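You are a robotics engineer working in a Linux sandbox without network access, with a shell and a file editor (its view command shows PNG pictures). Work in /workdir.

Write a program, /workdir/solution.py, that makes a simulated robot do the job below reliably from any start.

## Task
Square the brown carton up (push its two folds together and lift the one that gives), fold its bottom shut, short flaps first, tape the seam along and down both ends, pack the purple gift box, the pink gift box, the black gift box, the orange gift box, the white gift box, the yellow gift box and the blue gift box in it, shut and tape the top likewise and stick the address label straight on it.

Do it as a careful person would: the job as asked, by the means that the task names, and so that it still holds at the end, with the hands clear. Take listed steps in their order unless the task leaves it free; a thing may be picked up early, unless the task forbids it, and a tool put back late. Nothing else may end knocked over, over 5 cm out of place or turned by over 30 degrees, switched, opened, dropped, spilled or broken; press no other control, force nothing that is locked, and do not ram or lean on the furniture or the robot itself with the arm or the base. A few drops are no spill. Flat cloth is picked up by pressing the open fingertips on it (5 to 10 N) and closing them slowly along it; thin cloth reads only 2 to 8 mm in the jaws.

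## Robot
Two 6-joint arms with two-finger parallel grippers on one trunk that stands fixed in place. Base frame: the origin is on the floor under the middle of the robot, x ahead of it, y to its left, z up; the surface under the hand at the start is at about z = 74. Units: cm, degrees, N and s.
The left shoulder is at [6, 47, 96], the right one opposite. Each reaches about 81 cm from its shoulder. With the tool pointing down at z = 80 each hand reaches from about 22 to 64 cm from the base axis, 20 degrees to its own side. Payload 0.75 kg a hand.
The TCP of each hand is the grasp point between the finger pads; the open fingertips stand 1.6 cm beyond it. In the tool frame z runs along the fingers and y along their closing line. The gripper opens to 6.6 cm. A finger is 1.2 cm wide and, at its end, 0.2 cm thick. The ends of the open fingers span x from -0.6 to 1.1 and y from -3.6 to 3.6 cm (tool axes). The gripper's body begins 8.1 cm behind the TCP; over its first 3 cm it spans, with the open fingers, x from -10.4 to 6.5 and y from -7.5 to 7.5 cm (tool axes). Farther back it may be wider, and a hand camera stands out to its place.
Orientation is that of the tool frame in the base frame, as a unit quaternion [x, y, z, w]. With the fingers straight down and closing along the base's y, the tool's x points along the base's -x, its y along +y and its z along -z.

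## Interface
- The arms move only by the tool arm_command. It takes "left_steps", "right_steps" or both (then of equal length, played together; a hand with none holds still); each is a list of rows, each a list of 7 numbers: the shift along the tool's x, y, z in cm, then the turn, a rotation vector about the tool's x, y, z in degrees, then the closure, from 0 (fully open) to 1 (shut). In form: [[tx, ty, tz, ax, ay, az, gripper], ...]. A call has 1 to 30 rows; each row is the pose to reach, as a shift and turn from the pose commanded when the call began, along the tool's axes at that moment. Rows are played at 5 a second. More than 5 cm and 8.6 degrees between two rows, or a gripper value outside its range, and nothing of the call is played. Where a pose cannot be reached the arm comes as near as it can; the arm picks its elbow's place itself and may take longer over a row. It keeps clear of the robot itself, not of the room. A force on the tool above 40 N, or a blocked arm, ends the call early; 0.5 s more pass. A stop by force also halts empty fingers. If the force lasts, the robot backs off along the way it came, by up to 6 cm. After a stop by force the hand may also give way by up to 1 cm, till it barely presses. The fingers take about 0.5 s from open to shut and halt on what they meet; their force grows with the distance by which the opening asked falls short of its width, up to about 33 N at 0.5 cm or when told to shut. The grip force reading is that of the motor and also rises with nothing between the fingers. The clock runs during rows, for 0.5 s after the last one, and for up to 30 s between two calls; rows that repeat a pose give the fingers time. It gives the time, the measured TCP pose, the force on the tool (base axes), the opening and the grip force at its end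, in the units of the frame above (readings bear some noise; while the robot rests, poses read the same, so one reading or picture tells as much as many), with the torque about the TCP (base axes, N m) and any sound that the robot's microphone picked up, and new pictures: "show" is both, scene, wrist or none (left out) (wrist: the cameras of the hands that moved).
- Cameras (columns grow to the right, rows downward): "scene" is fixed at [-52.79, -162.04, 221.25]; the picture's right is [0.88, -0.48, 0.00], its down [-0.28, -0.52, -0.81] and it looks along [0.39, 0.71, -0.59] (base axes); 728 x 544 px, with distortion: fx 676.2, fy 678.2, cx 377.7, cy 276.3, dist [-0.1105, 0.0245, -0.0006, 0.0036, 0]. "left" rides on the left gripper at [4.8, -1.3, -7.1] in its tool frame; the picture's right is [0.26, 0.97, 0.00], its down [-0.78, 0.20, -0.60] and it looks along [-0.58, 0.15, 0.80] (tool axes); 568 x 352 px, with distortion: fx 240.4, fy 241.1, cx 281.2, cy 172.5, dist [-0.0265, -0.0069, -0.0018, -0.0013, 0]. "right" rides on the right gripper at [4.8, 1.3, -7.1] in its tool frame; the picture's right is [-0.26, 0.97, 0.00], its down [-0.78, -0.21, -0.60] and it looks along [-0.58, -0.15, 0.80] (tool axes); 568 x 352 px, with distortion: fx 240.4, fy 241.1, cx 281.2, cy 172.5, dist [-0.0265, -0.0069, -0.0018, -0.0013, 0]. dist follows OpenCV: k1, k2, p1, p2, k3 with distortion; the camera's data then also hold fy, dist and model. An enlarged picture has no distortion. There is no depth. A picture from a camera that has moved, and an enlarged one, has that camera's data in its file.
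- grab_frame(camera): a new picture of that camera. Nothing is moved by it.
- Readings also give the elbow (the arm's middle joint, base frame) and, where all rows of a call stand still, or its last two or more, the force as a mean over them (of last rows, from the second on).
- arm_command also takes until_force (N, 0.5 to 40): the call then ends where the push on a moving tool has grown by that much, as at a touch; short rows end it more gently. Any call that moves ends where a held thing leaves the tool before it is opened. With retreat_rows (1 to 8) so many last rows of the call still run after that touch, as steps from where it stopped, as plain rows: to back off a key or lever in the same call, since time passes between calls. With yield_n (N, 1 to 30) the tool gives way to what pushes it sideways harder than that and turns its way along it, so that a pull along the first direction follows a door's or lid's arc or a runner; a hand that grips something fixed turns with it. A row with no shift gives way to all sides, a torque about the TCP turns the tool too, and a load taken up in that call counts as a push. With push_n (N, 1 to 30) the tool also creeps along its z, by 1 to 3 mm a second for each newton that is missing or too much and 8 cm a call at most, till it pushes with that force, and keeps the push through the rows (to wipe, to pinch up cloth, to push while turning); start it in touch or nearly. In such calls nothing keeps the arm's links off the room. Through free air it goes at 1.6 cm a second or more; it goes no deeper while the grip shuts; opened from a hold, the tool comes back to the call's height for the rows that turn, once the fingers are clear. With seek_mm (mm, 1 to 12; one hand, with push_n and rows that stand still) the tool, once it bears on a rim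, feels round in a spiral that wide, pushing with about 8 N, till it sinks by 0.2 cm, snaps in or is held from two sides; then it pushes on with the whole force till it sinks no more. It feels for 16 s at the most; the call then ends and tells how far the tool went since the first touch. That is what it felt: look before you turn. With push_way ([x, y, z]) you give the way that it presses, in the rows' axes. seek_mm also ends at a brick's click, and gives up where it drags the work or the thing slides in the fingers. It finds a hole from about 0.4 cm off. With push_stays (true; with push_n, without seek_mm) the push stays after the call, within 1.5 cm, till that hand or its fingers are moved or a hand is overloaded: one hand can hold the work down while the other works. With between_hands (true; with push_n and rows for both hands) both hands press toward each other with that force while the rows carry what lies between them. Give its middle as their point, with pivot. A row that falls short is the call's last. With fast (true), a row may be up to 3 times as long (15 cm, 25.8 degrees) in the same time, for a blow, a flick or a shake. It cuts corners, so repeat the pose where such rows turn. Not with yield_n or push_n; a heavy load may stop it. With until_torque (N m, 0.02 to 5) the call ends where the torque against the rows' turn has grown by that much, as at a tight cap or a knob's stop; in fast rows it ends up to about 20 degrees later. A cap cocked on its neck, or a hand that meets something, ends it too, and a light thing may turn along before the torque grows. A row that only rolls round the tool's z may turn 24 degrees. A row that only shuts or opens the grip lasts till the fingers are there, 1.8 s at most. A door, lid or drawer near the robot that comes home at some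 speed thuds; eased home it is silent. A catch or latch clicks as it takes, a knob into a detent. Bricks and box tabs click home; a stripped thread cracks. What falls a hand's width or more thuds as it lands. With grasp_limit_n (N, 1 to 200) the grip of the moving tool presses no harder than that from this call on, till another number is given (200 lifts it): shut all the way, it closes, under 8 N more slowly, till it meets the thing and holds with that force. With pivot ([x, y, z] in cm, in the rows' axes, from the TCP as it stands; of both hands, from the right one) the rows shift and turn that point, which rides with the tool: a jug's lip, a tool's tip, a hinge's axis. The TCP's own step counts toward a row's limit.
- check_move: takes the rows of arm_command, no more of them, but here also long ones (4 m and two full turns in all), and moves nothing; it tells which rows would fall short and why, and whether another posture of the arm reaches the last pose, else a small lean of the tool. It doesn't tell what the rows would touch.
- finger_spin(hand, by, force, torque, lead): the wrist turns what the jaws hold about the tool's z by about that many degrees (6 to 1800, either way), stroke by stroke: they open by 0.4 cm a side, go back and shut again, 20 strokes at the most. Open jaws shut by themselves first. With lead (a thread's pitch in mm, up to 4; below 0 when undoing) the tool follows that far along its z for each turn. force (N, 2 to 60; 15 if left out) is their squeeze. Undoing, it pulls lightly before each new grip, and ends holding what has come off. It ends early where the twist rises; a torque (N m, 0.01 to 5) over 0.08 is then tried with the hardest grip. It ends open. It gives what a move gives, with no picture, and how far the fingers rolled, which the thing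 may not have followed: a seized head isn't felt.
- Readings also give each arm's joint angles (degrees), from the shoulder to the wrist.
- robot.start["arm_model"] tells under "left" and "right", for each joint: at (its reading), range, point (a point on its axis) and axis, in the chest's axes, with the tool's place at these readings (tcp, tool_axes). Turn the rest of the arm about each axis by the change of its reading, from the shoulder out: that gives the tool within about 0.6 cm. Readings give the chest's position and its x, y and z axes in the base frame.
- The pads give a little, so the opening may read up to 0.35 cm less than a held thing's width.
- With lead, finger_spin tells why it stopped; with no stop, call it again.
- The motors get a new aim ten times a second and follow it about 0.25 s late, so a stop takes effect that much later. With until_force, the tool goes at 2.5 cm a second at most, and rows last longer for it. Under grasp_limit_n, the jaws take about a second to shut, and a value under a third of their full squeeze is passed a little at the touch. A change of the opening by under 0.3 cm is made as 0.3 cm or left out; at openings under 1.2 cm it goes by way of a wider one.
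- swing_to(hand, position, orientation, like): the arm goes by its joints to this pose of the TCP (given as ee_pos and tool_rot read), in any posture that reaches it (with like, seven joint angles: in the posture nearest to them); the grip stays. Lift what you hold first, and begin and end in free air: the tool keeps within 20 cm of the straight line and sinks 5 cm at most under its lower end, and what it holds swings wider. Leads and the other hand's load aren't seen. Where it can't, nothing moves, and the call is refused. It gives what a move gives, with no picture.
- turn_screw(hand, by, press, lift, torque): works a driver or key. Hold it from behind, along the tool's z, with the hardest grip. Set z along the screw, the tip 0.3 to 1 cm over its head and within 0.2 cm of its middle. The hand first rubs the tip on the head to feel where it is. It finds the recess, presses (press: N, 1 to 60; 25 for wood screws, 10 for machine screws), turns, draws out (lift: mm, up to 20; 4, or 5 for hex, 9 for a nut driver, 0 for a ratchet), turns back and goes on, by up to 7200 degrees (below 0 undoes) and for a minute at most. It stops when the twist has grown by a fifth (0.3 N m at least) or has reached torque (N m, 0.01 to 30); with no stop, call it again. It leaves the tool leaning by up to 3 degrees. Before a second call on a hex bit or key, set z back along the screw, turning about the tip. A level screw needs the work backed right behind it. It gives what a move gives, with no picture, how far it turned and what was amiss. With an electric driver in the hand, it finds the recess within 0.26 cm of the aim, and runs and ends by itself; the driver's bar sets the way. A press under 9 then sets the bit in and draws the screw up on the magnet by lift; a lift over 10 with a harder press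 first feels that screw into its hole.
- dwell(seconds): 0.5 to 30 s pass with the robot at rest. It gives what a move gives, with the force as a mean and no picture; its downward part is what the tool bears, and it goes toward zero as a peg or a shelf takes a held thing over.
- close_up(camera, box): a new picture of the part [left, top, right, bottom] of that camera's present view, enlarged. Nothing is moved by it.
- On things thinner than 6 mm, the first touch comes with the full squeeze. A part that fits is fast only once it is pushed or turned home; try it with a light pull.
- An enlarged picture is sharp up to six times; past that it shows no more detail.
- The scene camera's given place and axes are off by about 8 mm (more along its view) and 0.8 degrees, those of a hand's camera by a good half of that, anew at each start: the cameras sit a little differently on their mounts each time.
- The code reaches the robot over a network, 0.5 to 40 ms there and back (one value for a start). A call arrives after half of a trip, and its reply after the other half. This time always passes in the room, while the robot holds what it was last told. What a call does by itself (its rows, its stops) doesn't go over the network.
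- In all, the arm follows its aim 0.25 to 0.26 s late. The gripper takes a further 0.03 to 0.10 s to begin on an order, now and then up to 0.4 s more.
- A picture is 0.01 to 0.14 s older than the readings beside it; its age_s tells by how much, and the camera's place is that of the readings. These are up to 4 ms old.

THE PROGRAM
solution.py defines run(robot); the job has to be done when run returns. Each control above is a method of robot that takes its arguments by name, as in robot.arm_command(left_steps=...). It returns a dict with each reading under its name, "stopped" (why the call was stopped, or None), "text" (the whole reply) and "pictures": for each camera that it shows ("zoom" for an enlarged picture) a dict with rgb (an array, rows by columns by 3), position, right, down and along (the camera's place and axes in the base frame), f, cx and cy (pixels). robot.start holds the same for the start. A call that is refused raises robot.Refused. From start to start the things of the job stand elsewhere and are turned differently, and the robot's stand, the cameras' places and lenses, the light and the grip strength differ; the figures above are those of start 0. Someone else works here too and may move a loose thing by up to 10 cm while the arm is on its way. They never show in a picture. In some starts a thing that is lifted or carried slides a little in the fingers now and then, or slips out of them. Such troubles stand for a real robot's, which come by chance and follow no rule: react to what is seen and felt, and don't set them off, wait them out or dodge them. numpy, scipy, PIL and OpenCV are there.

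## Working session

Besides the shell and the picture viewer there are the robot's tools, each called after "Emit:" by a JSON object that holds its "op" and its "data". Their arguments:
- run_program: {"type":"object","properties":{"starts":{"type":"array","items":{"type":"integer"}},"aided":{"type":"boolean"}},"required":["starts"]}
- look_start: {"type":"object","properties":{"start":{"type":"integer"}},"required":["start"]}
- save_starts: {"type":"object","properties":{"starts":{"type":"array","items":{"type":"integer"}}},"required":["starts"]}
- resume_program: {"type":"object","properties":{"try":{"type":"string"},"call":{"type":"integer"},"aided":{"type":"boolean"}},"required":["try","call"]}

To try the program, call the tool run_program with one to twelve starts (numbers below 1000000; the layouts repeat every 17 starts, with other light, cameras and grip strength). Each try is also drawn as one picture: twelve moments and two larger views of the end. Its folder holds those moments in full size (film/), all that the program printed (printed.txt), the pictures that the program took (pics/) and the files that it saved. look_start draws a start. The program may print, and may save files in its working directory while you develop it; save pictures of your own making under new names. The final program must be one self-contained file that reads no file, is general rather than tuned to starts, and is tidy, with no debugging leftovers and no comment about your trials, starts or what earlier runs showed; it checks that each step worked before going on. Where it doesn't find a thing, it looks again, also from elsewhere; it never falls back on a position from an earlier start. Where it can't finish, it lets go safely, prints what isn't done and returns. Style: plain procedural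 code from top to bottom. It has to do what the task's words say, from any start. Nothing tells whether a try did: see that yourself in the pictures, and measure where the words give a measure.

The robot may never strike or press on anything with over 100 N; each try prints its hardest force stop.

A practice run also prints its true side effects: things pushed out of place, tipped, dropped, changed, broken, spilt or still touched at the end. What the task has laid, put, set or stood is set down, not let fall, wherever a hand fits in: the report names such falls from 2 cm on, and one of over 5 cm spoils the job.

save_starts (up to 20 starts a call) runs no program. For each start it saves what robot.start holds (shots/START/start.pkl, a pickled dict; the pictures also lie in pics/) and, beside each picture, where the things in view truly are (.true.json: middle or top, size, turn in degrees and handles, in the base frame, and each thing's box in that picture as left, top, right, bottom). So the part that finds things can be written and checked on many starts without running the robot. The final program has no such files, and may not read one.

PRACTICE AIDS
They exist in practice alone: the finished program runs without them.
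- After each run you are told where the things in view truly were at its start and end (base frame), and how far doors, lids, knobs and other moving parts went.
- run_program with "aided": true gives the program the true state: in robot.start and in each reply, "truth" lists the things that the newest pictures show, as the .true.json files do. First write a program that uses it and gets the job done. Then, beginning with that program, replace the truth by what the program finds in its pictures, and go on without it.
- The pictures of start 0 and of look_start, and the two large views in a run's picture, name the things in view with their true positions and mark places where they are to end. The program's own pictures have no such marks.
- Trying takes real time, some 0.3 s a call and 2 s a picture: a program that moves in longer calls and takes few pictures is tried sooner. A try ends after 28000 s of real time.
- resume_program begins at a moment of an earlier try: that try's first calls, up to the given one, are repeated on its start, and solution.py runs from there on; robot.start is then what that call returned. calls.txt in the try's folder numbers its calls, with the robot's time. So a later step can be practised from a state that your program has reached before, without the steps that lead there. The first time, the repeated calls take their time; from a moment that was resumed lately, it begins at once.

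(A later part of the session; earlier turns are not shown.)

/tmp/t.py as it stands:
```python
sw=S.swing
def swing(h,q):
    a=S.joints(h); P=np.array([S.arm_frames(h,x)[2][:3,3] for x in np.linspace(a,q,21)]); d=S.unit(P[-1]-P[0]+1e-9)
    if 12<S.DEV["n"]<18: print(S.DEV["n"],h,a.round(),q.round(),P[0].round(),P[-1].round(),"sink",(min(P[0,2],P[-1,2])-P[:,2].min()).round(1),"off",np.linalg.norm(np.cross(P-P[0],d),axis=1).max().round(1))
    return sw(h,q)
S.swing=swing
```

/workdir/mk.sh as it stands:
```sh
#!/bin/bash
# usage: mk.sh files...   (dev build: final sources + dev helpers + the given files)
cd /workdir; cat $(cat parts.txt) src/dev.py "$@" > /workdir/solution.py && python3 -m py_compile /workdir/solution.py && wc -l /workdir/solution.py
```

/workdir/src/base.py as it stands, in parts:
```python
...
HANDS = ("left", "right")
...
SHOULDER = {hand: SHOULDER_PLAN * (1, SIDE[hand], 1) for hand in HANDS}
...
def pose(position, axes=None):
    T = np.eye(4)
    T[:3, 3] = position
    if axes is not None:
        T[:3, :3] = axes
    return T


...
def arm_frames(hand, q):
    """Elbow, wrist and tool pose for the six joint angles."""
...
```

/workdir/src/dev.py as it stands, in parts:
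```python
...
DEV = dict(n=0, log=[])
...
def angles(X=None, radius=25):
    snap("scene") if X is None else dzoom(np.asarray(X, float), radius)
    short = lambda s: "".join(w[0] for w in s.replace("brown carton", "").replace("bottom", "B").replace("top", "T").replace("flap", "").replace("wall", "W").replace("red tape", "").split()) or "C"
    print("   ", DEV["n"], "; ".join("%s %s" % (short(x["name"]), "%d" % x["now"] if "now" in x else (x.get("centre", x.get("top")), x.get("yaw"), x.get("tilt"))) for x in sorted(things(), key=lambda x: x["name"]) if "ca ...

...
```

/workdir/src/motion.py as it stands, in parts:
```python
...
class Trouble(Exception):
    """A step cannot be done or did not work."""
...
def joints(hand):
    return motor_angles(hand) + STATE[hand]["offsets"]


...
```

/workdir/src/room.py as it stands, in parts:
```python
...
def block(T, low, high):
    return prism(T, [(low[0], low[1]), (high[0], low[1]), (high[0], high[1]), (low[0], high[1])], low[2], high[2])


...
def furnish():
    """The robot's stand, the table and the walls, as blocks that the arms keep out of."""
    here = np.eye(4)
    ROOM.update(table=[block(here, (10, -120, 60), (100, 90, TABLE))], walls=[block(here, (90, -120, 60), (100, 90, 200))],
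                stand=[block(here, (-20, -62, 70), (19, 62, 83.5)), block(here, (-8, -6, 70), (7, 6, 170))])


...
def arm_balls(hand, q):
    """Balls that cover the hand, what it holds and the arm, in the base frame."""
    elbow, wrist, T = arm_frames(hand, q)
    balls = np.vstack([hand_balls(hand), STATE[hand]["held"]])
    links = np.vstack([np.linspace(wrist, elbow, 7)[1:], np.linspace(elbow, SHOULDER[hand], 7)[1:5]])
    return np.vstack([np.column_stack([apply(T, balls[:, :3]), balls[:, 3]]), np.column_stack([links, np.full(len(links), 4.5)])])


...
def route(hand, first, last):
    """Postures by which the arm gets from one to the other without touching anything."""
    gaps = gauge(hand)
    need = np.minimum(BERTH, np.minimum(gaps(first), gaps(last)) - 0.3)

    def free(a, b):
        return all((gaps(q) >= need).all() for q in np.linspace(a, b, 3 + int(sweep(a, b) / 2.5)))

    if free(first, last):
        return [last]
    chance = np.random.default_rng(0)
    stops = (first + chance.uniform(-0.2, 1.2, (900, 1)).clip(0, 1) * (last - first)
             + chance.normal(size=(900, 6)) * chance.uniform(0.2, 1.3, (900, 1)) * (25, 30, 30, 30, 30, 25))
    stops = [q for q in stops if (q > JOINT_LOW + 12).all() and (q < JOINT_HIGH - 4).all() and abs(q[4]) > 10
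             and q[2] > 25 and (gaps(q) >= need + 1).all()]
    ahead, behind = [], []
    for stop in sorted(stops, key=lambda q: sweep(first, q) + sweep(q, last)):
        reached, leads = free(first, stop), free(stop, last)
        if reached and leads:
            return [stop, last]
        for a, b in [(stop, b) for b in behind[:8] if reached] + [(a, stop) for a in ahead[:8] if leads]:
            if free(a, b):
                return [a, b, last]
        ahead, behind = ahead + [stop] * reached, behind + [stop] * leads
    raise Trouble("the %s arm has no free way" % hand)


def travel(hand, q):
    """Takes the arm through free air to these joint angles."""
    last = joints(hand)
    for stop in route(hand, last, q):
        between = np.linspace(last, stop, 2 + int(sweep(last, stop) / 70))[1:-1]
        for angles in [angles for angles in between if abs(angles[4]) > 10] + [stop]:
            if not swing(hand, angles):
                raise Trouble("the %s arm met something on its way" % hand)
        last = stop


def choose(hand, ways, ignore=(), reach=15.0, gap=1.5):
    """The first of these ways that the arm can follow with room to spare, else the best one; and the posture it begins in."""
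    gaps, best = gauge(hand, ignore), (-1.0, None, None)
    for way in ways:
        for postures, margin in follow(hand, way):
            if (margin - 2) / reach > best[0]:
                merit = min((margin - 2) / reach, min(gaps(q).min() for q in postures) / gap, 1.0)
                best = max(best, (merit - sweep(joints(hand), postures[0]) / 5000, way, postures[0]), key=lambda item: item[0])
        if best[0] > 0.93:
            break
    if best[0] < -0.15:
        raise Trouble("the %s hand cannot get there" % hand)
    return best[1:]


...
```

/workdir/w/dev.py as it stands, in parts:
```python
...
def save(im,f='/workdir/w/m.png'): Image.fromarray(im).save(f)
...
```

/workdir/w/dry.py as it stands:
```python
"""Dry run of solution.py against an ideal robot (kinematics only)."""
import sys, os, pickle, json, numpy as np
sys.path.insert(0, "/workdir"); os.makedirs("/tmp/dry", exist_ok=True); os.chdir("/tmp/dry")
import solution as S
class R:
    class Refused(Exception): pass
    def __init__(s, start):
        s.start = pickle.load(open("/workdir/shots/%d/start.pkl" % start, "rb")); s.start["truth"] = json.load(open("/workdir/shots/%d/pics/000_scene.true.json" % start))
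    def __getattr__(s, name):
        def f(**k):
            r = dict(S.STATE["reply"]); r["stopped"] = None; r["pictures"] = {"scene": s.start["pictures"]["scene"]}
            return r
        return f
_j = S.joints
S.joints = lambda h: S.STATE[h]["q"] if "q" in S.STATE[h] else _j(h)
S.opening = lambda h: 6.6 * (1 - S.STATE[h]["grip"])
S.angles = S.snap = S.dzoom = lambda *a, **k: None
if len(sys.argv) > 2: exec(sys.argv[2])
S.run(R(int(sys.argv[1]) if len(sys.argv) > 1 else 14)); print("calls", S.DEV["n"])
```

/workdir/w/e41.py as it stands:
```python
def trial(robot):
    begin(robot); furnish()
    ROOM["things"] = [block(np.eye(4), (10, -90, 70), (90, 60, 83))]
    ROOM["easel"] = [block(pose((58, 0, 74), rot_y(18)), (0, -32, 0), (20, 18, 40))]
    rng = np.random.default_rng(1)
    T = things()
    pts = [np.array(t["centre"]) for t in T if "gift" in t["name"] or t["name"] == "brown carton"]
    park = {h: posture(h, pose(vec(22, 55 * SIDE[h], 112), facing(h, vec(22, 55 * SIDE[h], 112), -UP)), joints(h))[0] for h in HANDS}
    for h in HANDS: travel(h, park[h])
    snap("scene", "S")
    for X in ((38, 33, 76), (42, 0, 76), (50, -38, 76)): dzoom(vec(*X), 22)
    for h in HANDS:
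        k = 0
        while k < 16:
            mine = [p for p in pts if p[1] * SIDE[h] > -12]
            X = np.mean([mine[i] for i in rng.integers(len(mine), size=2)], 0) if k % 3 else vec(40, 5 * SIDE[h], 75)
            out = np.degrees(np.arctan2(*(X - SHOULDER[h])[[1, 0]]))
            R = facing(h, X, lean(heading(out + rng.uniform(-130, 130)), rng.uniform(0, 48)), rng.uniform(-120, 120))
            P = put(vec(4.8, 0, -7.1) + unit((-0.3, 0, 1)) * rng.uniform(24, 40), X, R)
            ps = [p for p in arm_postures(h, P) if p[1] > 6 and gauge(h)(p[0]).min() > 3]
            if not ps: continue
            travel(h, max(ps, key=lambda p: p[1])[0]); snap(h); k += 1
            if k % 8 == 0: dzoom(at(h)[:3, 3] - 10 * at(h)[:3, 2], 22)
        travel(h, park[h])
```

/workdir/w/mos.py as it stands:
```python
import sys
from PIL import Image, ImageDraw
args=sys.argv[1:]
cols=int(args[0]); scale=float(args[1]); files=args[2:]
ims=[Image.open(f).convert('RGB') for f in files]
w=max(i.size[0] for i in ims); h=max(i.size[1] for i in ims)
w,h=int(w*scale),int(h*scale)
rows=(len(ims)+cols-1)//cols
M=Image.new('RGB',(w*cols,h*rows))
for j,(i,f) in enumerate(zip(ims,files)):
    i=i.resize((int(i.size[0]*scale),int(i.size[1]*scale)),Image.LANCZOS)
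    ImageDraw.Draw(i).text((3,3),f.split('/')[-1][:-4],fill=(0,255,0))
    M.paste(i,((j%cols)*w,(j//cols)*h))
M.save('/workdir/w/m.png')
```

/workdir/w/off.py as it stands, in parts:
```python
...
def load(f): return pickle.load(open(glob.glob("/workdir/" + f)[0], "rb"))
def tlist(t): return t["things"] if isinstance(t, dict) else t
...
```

```bash
cd /workdir && sed -i 's/if 12<S.DEV\["n"\]<18/if 7<S.DEV["n"]<13/' /tmp/t.py; for s in 3 9 12 16; do python3 w/dry.py $s "exec(open('/tmp/t.py').read())" | grep -v '^ *$'; done
```

```text
8 left [ 76. -21. 145. 126. -25. -24.] [ 11. -36. 154.  81.  31. -55.] [20. 17. 96.] [ 31.  32. 100.] sink 0.0 off 4.4
9 left [ 11. -36. 154.  81.  31. -55.] [-22. -44. 159.  58.  58. -70.] [ 31.  32. 100.] [26. 40. 96.] sink 0.0 off 0.8
10 left [-22. -44. 159.  58.  58. -70.] [-54. -51. 164.  36.  86. -85.] [26. 40. 96.] [17. 43. 92.] sink 0.0 off 0.9
11 left [-54. -51. 164.  36.  86. -85.] [-29. -35. 146.  24.  85. -53.] [17. 43. 92.] [19. 45. 96.] sink 0.0 off 0.7
12 left [-29. -35. 146.  24.  85. -53.] [ -3. -20. 128.  11.  85. -21.] [19. 45. 96.] [26. 44. 98.] sink 0.0 off 0.7
calls 89
8 left [ 25. -27. 126.  63.  40. -12.] [ 76. -21. 145. 126. -25. -24.] [ 33.  22. 112.] [20. 17. 96.] sink 0.0 off 5.7
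9 left [ 76. -21. 145. 126. -25. -24.] [ -6. -34. 154.  75.  36. -66.] [20. 17. 96.] [34. 39. 99.] sink 0.0 off 6.4
10 left [ -6. -34. 154.  75.  36. -66.] [-47. -40. 158.  49.  66. -87.] [34. 39. 99.] [25. 48. 94.] sink 0.0 off 1.4
11 left [-47. -40. 158.  49.  66. -87.] [ -89.  -46.  163.   24.   96. -108.] [25. 48. 94.] [14. 46. 92.] sink 0.1 off 1.5
12 left [ -89.  -46.  163.   24.   96. -108.] [-52. -39. 154.  14.  93. -67.] [14. 46. 92.] [12. 47. 93.] sink 0.0 off 0.5
calls 88
8 left [ 76. -21. 145. 126. -25. -24.] [ 12. -36. 154.  83.  26. -49.] [20. 17. 96.] [ 32.  32. 100.] sink 0.0 off 4.2
9 left [ 12. -36. 154.  83.  26. -49.] [-20. -43. 159.  62.  52. -62.] [ 32.  32. 100.] [28. 40. 97.] sink 0.0 off 0.8
10 left [-20. -43. 159.  62.  52. -62.] [-52. -50. 164.  40.  77. -74.] [28. 40. 97.] [20. 44. 92.] sink 0.0 off 0.8
11 left [-52. -50. 164.  40.  77. -74.] [-14. -40. 153.  25.  79. -31.] [20. 44. 92.] [17. 41. 93.] sink 0.0 off 0.2
12 left [-14. -40. 153.  25.  79. -31.] [ 24. -31. 142.   9.  81.  13.] [17. 41. 93.] [17. 39. 95.] sink 0.0 off 0.3
calls 88
8 left [ 76. -21. 145. 126. -25. -24.] [  4. -36. 154.  81.  30. -54.] [20. 17. 96.] [ 33.  35. 100.] sink 0.0 off 5.0
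9 left [  4. -36. 154.  81.  30. -54.] [-32. -44. 159.  59.  57. -68.] [ 33.  35. 100.] [28. 44. 96.] sink 0.0 off 1.0
10 left [-32. -44. 159.  59.  57. -68.] [-68. -51. 164.  37.  84. -83.] [28. 44. 96.] [18. 46. 92.] sink 0.0 off 1.0
11 left [-68. -51. 164.  37.  84. -83.] [-40. -38. 150.  24.  83. -50.] [18. 46. 92.] [19. 47. 95.] sink 0.0 off 0.6
12 left [-40. -38. 150.  24.  83. -50.] [-11. -24. 135.  12.  82. -17.] [19. 47. 95.] [23. 46. 96.] sink 0.0 off 0.5
calls 83
```

```bash
cd /workdir && python3 - <<'E'
s=open("src/room.py").read()
s=s.replace('''                stand=[block(here, (-20, -62, 70), (19, 62, 83.5)), block(here, (-8, -6, 70), (7, 6, 170))])''','''                stand=[block(here, (-20, -62, 70), (19, 62, 83.5)), block(here, (-8, -6, 70), (7, 6, 170))]
                + [block(pose(SHOULDER[hand]), (-12, -9, -15), (8, 9, 0)) for hand in HANDS])''')
s=s.replace("np.linspace(elbow, SHOULDER[hand], 7)[1:5]","np.linspace(elbow, SHOULDER[hand], 7)[1:3]")
a=s.index("def travel"); b=s.index("def choose")
s=s[:a]+'''def glide(hand, first, last):
    """Swings between two postures, in parts where the tool would stray far from the straight line."""
    postures = np.linspace(first, last, 13)
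    path = np.array([arm_frames(hand, q)[2][:3, 3] for q in postures])
    stray = np.linalg.norm(path - np.linspace(path[0], path[-1], 13), axis=1).max()
    if stray > 14 or path[:, 2].min() < path[[0, -1], 2].min() - 3:
        middle = next((postures[k] for k in (6, 5, 7, 4, 8) if abs(postures[k, 4]) > 10), postures[6])
        glide(hand, first, middle)
        glide(hand, middle, last)
    elif not swing(hand, last):
        raise Trouble("the %s arm met something on its way" % hand)


def travel(hand, q):
    """Takes the arm through free air to these joint angles."""
    stops = [joints(hand)] + route(hand, joints(hand), q)
    for first, last in zip(stops, stops[1:]):
        glide(hand, first, last)


'''+s[b:]
s=s.replace("and q[2] > 25 and","and 25 < q[2] < 150 and")
open("src/room.py","w").write(s)
E
sed -i 's/vec(22, 55 \* SIDE\[h\], 112)/vec(28, 62 * SIDE[h], 112)/g' w/e41.py; ./mk.sh w/e41.py && for s in 3 9 12 16; do ( python3 w/dry.py $s ) 2>&1 | grep -v '^ *$' | head -8; done; cd runs/071_start4; python3 ../../w/mos.py 6 0.42 $(ls l0*.png | head -9) $(ls r*.png | head -9) S*.png z*.png
```

```text
727 /workdir/solution.py
calls 44
calls 46
calls 45
calls 45
```

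View /workdir/w/m.png

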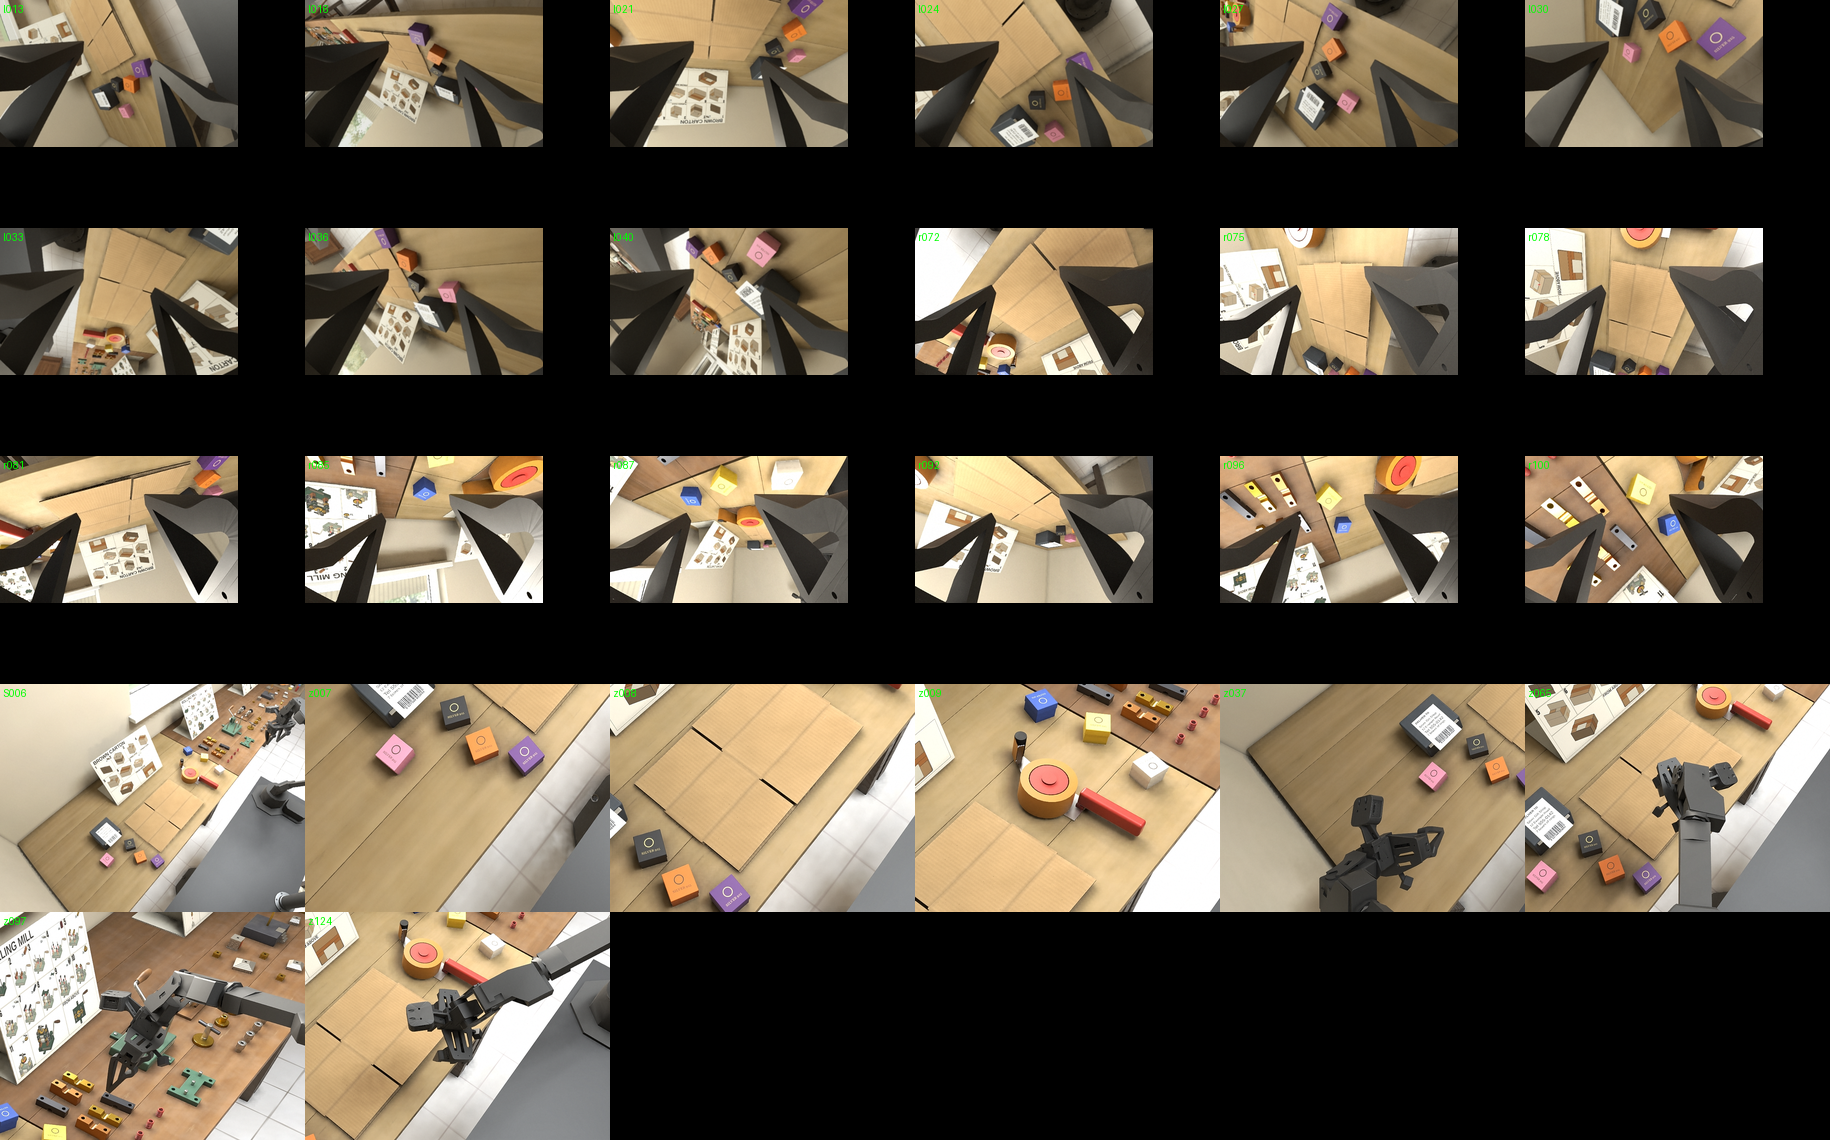

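Emit:
{"op": "run_program", "data": {"starts": [9,12,16], "aided": true}}

```text
start 9: the program ran to its end; ended at 3 s after 1 calls; force stops 1, the hardest at 51 N; side effects: none; picture: runs/072_start9/film.png
truly, at the start (base frame, cm): purple gift box middle [29.1, 25.8, 75.9], turned -6.0 degrees; brown carton inside top [27.5, 1.9, 82.8], turned -70.0 degrees; pink gift box middle [25.9, 41.0, 75.9], turned -132.0 degrees; black gift box middle [37.9, 23.2, 75.9], turned -122.0 degrees; orange gift box middle [35.4, 36.3, 75.9], turned 116.0 degrees; white gift box middle [36.6, -48.9, 75.9], turned -130.0 degrees; yellow gift box middle [48.9, -55.7, 75.9], turned 14.0 degrees; blue gift box middle [27.3, -50.7, 75.9], turned 168.0 degrees; address label middle [49.3, 25.2, 81.5], turned -53.0 degrees; brown carton back bottom flap middle [28.7, -15.8, 75.2], turned to 0.0 degrees (shut 90.0, open 0.0); brown carton back wall middle [37.5, -12.6, 75.2], turned to 178.0 degrees (shut 90.0, open 0.0); brown carton back top flap middle [46.3, -9.4, 75.2], turned to 0.0 degrees (shut 90.0, open 0.0); brown carton left wall middle [30.5, 6.7, 74.9], turned to 2.0 degrees (shut 90.0, open 0.0); brown carton left top flap middle [38.9, 9.8, 74.9], turned to 0.0 degrees (shut 90.0, open 0.0); brown carton front top flap middle [40.5, 6.6, 74.2], turned to 0.0 degrees (shut 90.0, open 0.0); brown carton front bottom flap middle [22.9, 0.2, 74.2], turned to 0.0 degrees (shut 90.0, open 0.0)
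truly, at the end (base frame, cm): purple gift box middle [29.1, 25.8, 75.9], turned -6.0 degrees; brown carton inside top [27.5, 1.9, 82.8], turned -70.0 degrees; pink gift box middle [25.9, 41.0, 75.9], turned -132.0 degrees; black gift box middle [37.9, 23.2, 75.9], turned -122.0 degrees; orange gift box middle [35.4, 36.3, 75.9], turned 116.0 degrees; white gift box middle [36.6, -48.9, 75.9], turned -130.0 degrees; yellow gift box middle [48.9, -55.7, 75.9], turned 14.0 degrees; blue gift box middle [27.3, -50.7, 75.9], turned 168.0 degrees; address label middle [49.3, 25.2, 81.5], turned -53.0 degrees; brown carton back bottom flap middle [28.7, -15.8, 75.2], turned to 0.0 degrees (shut 90.0, open 0.0); brown carton back wall middle [37.5, -12.6, 75.2], turned to 178.0 degrees (shut 90.0, open 0.0); brown carton back top flap middle [46.3, -9.4, 75.2], turned to 0.0 degrees (shut 90.0, open 0.0); brown carton front bottom flap middle [22.9, 0.2, 74.2], turned to 0.0 degrees (shut 90.0, open 0.0); red tape gun middle [41.4, -35.1, 76.9], turned 9.0 degrees; brown carton left bottom flap middle [22.0, 3.6, 74.9], turned to 0.0 degrees (shut 90.0, open 0.0); brown carton left wall middle [30.5, 6.7, 74.9], turned to 2.0 degrees (shut 90.0, open 0.0)
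truly, parts that move: brown carton back bottom flap turns from 90 (shut) to 0 (open) degrees: 0 at the start, 0 to 0 on the way, 0 at the end; brown carton back wall turns from 90 (shut) to 0 (open) degrees: 178 at the start, 178 to 178 on the way, 178 at the end; brown carton back top flap turns from 90 (shut) to 0 (open) degrees: 0 at the start, 0 to 0 on the way, 0 at the end; brown carton left wall turns from 90 (shut) to 0 (open) degrees: 2 at the start, 2 to 2 on the way, 2 at the end; brown carton left top flap turns from 90 (shut) to 0 (open) degrees: 0 at the start, 0 to 0 on the way, 0 at the end; brown carton front top flap turns from 90 (shut) to 0 (open) degrees: 0 at the start, 0 to 0 on the way, 0 at the end; brown carton front bottom flap turns from 90 (shut) to 0 (open) degrees: 0 at the start, 0 to 0 on the way, 0 at the end; brown carton left bottom flap turns from 90 (shut) to 0 (open) degrees: 0 at the start, 0 to 0 on the way, 0 at the end
TROUBLE 1 the left arm met something on its way

start 12: the program ran to its end; ended at 96 s after 85 calls; force stops 0; side effects: none; picture: runs/072_start12/film.png
truly, at the start (base frame, cm): purple gift box middle [25.7, 24.2, 75.9], turned -144.0 degrees; brown carton inside top [30.2, 7.5, 82.8], turned -90.0 degrees; pink gift box middle [43.5, 41.7, 75.9], turned -77.0 degrees; black gift box middle [54.0, 21.2, 75.9], turned 89.0 degrees; orange gift box middle [27.3, 44.6, 75.9], turned -160.0 degrees; white gift box middle [28.1, -44.1, 75.9], turned -8.0 degrees; yellow gift box middle [57.5, -46.8, 75.9], turned -39.0 degrees; blue gift box middle [34.7, -53.6, 75.9], turned -169.0 degrees; address label middle [46.2, 31.0, 81.5], turned -90.0 degrees; brown carton back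 wall middle [34.7, -9.5, 75.2], turned to 178.0 degrees (shut 90.0, open 0.0); brown carton back bottom flap middle [25.3, -9.5, 75.2], turned to 0.0 degrees (shut 90.0, open 0.0); brown carton back top flap middle [44.1, -9.5, 75.2], turned to 0.0 degrees (shut 90.0, open 0.0); brown carton left wall middle [34.7, 11.0, 74.9], turned to 2.0 degrees (shut 90.0, open 0.0); brown carton left bottom flap middle [25.7, 11.0, 74.9], turned to 0.0 degrees (shut 90.0, open 0.0); brown carton front bottom flap middle [25.3, 7.5, 74.2], turned to 0.0 degrees (shut 90.0, open 0.0); red tape gun middle [35.6, -32.6, 76.9], turned 2.0 degrees
truly, at the end (base frame, cm): purple gift box middle [25.7, 24.2, 75.9], turned -144.0 degrees; brown carton inside top [30.2, 7.5, 82.8], turned -90.0 degrees; pink gift box middle [43.5, 41.7, 75.9], turned -77.0 degrees; black gift box middle [54.0, 21.2, 75.9], turned 89.0 degrees; orange gift box middle [27.3, 44.6, 75.9], turned -160.0 degrees; white gift box middle [28.1, -44.1, 75.9], turned -8.0 degrees; yellow gift box middle [57.5, -46.8, 75.9], turned -39.0 degrees; blue gift box middle [34.7, -53.6, 75.9], turned -169.0 degrees; address label middle [46.2, 31.0, 81.5], turned -90.0 degrees; red spring middle [26.7, -62.0, 75.0], turned -90.0 degrees; red spring middle [26.7, -67.2, 75.0], turned -20.0 degrees; tall bronze bearing middle [36.2, -62.0, 75.3], turned -90.0 degrees; red spring middle [26.7, -72.4, 75.0], turned 50.0 degrees; low brass bearing middle [36.2, -68.0, 74.8], turned -87.0 degrees; dark bearing cap middle [36.2, -74.0, 74.9], turned -84.0 degrees; red spring middle [26.7, -77.6, 75.0], turned 120.0 degrees
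truly, parts that move: brown carton back wall turns from 90 (shut) to 0 (open) degrees: 178 at the start, 178 to 178 on the way, 178 at the end; brown carton back bottom flap turns from 90 (shut) to 0 (open) degrees: 0 at the start, 0 to 0 on the way, 0 at the end; brown carton back top flap turns from 90 (shut) to 0 (open) degrees: 0 at the start, 0 to 0 on the way, 0 at the end; brown carton left wall turns from 90 (shut) to 0 (open) degrees: 2 at the start, 2 to 2 on the way, 2 at the end; brown carton left bottom flap turns from 90 (shut) to 0 (open) degrees: 0 at the start, 0 to 0 on the way, 0 at the end; brown carton front bottom flap turns from 90 (shut) to 0 (open) degrees: 0 at the start, 0 to 0 on the way, 0 at the end; brown carton front top flap turns from 90 (shut) to 0 (open) degrees: 0 at the start, 0 to 0 on the way, 0 at the end; brown carton left top flap turns from 90 (shut) to 0 (open) degrees: 0 at the start, 0 to 0 on the way, 0 at the end

start 16: the program ran to its end; ended at 92 s after 84 calls; force stops 0; side effects: none; picture: runs/072_start16/film.png
truly, at the start (base frame, cm): brown carton middle [41.7, 14.0, 74.2], turned -99.0 degrees; purple gift box middle [33.8, 35.4, 75.9], turned 133.0 degrees; brown carton inside top [37.3, 14.7, 82.8], turned -99.0 degrees; pink gift box middle [23.8, 7.2, 75.9], turned -96.0 degrees; black gift box middle [44.5, 51.4, 75.9], turned -22.0 degrees; orange gift box middle [29.4, 48.3, 75.9], turned -25.0 degrees; white gift box middle [72.1, -32.1, 75.9], turned 28.0 degrees; yellow gift box middle [51.0, -40.5, 75.9], turned 69.0 degrees; blue gift box middle [61.6, -37.9, 75.9], turned 155.0 degrees; address label middle [62.4, 30.8, 81.5], turned -97.0 degrees; brown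 carton left bottom flap middle [33.4, 18.9, 74.9], turned to 0.0 degrees (shut 90.0, open 0.0); brown carton left wall middle [42.3, 17.5, 74.9], turned to 2.0 degrees (shut 90.0, open 0.0); brown carton front bottom flap middle [32.5, 15.5, 74.2], turned to 0.0 degrees (shut 90.0, open 0.0); brown carton back bottom flap middle [29.7, -1.2, 75.2], turned to 0.0 degrees (shut 90.0, open 0.0); brown carton right bottom flap middle [29.5, -4.8, 74.5], turned to -0.0 degrees (shut 90.0, open 0.0); brown carton back wall middle [39.0, -2.8, 75.2], turned to 178.0 degrees (shut 90.0, open 0.0)
truly, at the end (base frame, cm): purple gift box middle [33.8, 35.4, 75.9], turned 133.0 degrees; brown carton inside top [37.3, 14.7, 82.8], turned -99.0 degrees; pink gift box middle [23.8, 7.2, 75.9], turned -96.0 degrees; black gift box middle [44.5, 51.4, 75.9], turned -22.0 degrees; orange gift box middle [29.4, 48.3, 75.9], turned -25.0 degrees; white gift box middle [72.1, -32.1, 75.9], turned 28.0 degrees; yellow gift box middle [51.0, -40.5, 75.9], turned 69.0 degrees; blue gift box middle [61.6, -37.9, 75.9], turned 155.0 degrees; address label middle [62.4, 30.8, 81.5], turned -97.0 degrees; red spring middle [31.7, -62.2, 75.0], turned -20.0 degrees; red spring middle [31.7, -57.0, 75.0], turned -90.0 degrees; red spring middle [31.7, -67.4, 75.0], turned 50.0 degrees; red spring middle [31.7, -72.6, 75.0], turned 120.0 degrees; tall bronze bearing middle [41.2, -57.0, 75.3], turned -90.0 degrees; low brass bearing middle [41.2, -63.0, 74.8], turned -87.0 degrees; dark bearing cap middle [41.2, -69.0, 74.9], turned -84.0 degrees
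truly, parts that move: brown carton left bottom flap turns from 90 (shut) to 0 (open) degrees: 0 at the start, 0 to 0 on the way, 0 at the end; brown carton left wall turns from 90 (shut) to 0 (open) degrees: 2 at the start, 2 to 2 on the way, 2 at the end; brown carton front bottom flap turns from 90 (shut) to 0 (open) degrees: 0 at the start, 0 to 0 on the way, 0 at the end; brown carton back bottom flap turns from 90 (shut) to 0 (open) degrees: 0 at the start, 0 to 0 on the way, 0 at the end; brown carton right bottom flap turns from 90 (shut) to 0 (open) degrees: -0 at the start, -0 to -0 on the way, -0 at the end; brown carton back wall turns from 90 (shut) to 0 (open) degrees: 178 at the start, 178 to 178 on the way, 178 at the end; brown carton back top flap turns from 90 (shut) to 0 (open) degrees: 0 at the start, 0 to 0 on the way, 0 at the end; brown carton right wall turns from 90 (shut) to 0 (open) degrees: 2 at the start, 2 to 2 on the way, 2 at the end
```

```bash
cd /workdir && python3 - <<'E'
exec(open("/workdir/w/off.py").read())
for f in ("066_*/z226","028_*/z0*","066_*/z212"):
    p=load("runs/%s.pkl"%f) if glob.glob("runs/%s.pkl"%f) else None
    if p is None: print("none",f); continue
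    print(f)
    for t in tlist(p["truth"]):
        if "carton" in t["name"]: print("  ",t["name"][13:],t.get("centre",t.get("top")),t.get("pivot"),t.get("now"),t.get("size"),t.get("yaw"))
E
ls runs/066_start14/*.png runs/028*/*.png | xargs -n1 basename | tr '\n' ' '
```

```text
066_*/z226
    [42.2, 1.9, 79.2] None None [24.0, 10.1, 0.4] -56.0
   front top flap [42.1, 1.8, 88.6] [42.2, 1.9, 84.3] 1.2 None None
   left top flap [28.4, 6.8, 88.2] [28.4, 6.8, 83.9] 0.4 None None
   back top flap [28.2, -8.4, 88.6] [28.2, -8.4, 84.3] 0.9 None None
   right top flap [42.1, -13.4, 88.2] [42.0, -13.4, 83.9] -1.1 None None
   left wall [28.4, 6.8, 79.2] [21.6, 1.7, 79.2] 87.7 None None
   front bottom flap [38.6, -0.6, 74.2] [42.2, 1.9, 74.2] 90.1 None None
   left bottom flap [30.9, 3.3, 74.6] [28.4, 6.8, 74.6] 90.0 None None
028_*/z0*
    [41.9, 7.0, 78.3] None None [24.0, 10.1, 0.4] -101.0
   right wall [38.4, -10.6, 87.8] [39.7, -4.0, 82.6] 18.6 None None
   right top flap [47.2, -12.4, 87.7] [43.0, -11.5, 87.8] -1.1 None None
   left wall [42.9, 11.7, 79.8] [41.5, 5.1, 85.0] 18.6 None None
   back wall [39.4, -5.9, 89.3] [37.2, -17.0, 93.3] 161.4 None None
   left bottom flap [34.0, 13.5, 79.8] [38.3, 12.6, 79.8] 0.2 None None
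   front bottom flap [32.7, 8.8, 78.4] [37.0, 8.0, 78.3] 0.8 None None
   right bottom flap [29.6, -8.8, 87.9] [33.8, -9.7, 87.8] 1.3 None None
none 066_*/z212
film.png s035.png z039.png z046.png z048.png z050.png z052.png z054.png z056.png film.png s212.png z202.png z204.png z206.png z208.png z210.png z219.png z221.png z223.png z226.png 
```

```bash
cd /workdir && ls runs/072_start9/film | tr '\n' ' '; python3 - <<'E'
from PIL import Image
import glob
fs=sorted(glob.glob("/workdir/runs/072_start9/film/*.png"))
fs=[fs[0]]+fs[-3:]
ims=[Image.open(f).convert("RGB") for f in fs]
ims=[i.resize((440,int(440*i.size[1]/i.size[0]))) for i in ims]
M=Image.new("RGB",(1760,max(i.size[1] for i in ims)))
for k,i in enumerate(ims): M.paste(i,(440*k,0))
M.save("/workdir/w/m.png")
E
cat > /tmp/t.py <<'E'
sw=S.swing
def swing(h,q):
    a=S.joints(h)
    if S.DEV["n"]<2: print(h,a.round(),q.round(),[S.arm_frames(h,x)[2][:3,3].round() for x in np.linspace(a,q,5)])
    return sw(h,q)
S.swing=swing
E
python3 w/dry.py 9 "exec(open('/tmp/t.py').read())" | grep -v '^ *$'
```

```text
00_0s.png 01_0s.png 02_0s.png 03_0s.png 04_0s.png 05_0s.png 06_3s.png 07_3s.png 08_3s.png 09_3s.png 10_3s.png 11_3s.png left [52. 19. 66.  0. 96. 52.] [-34. -17.  96.  -0. 101.  -0.] [array([ 34.,  11., 105.]), array([ 41.,  26., 108.]), array([ 42.,  41., 110.]), array([ 37.,  54., 111.]), array([ 28.,  62., 112.])]
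right [51. 11. 84.  0. 86. 51.] [-34. -17.  96.   0. 101.  -0.] [array([ 32., -15., 102.]), array([ 39., -28., 105.]), array([ 40., -42., 108.]), array([ 36., -54., 110.]), array([ 28., -62., 112.])]
calls 46
```

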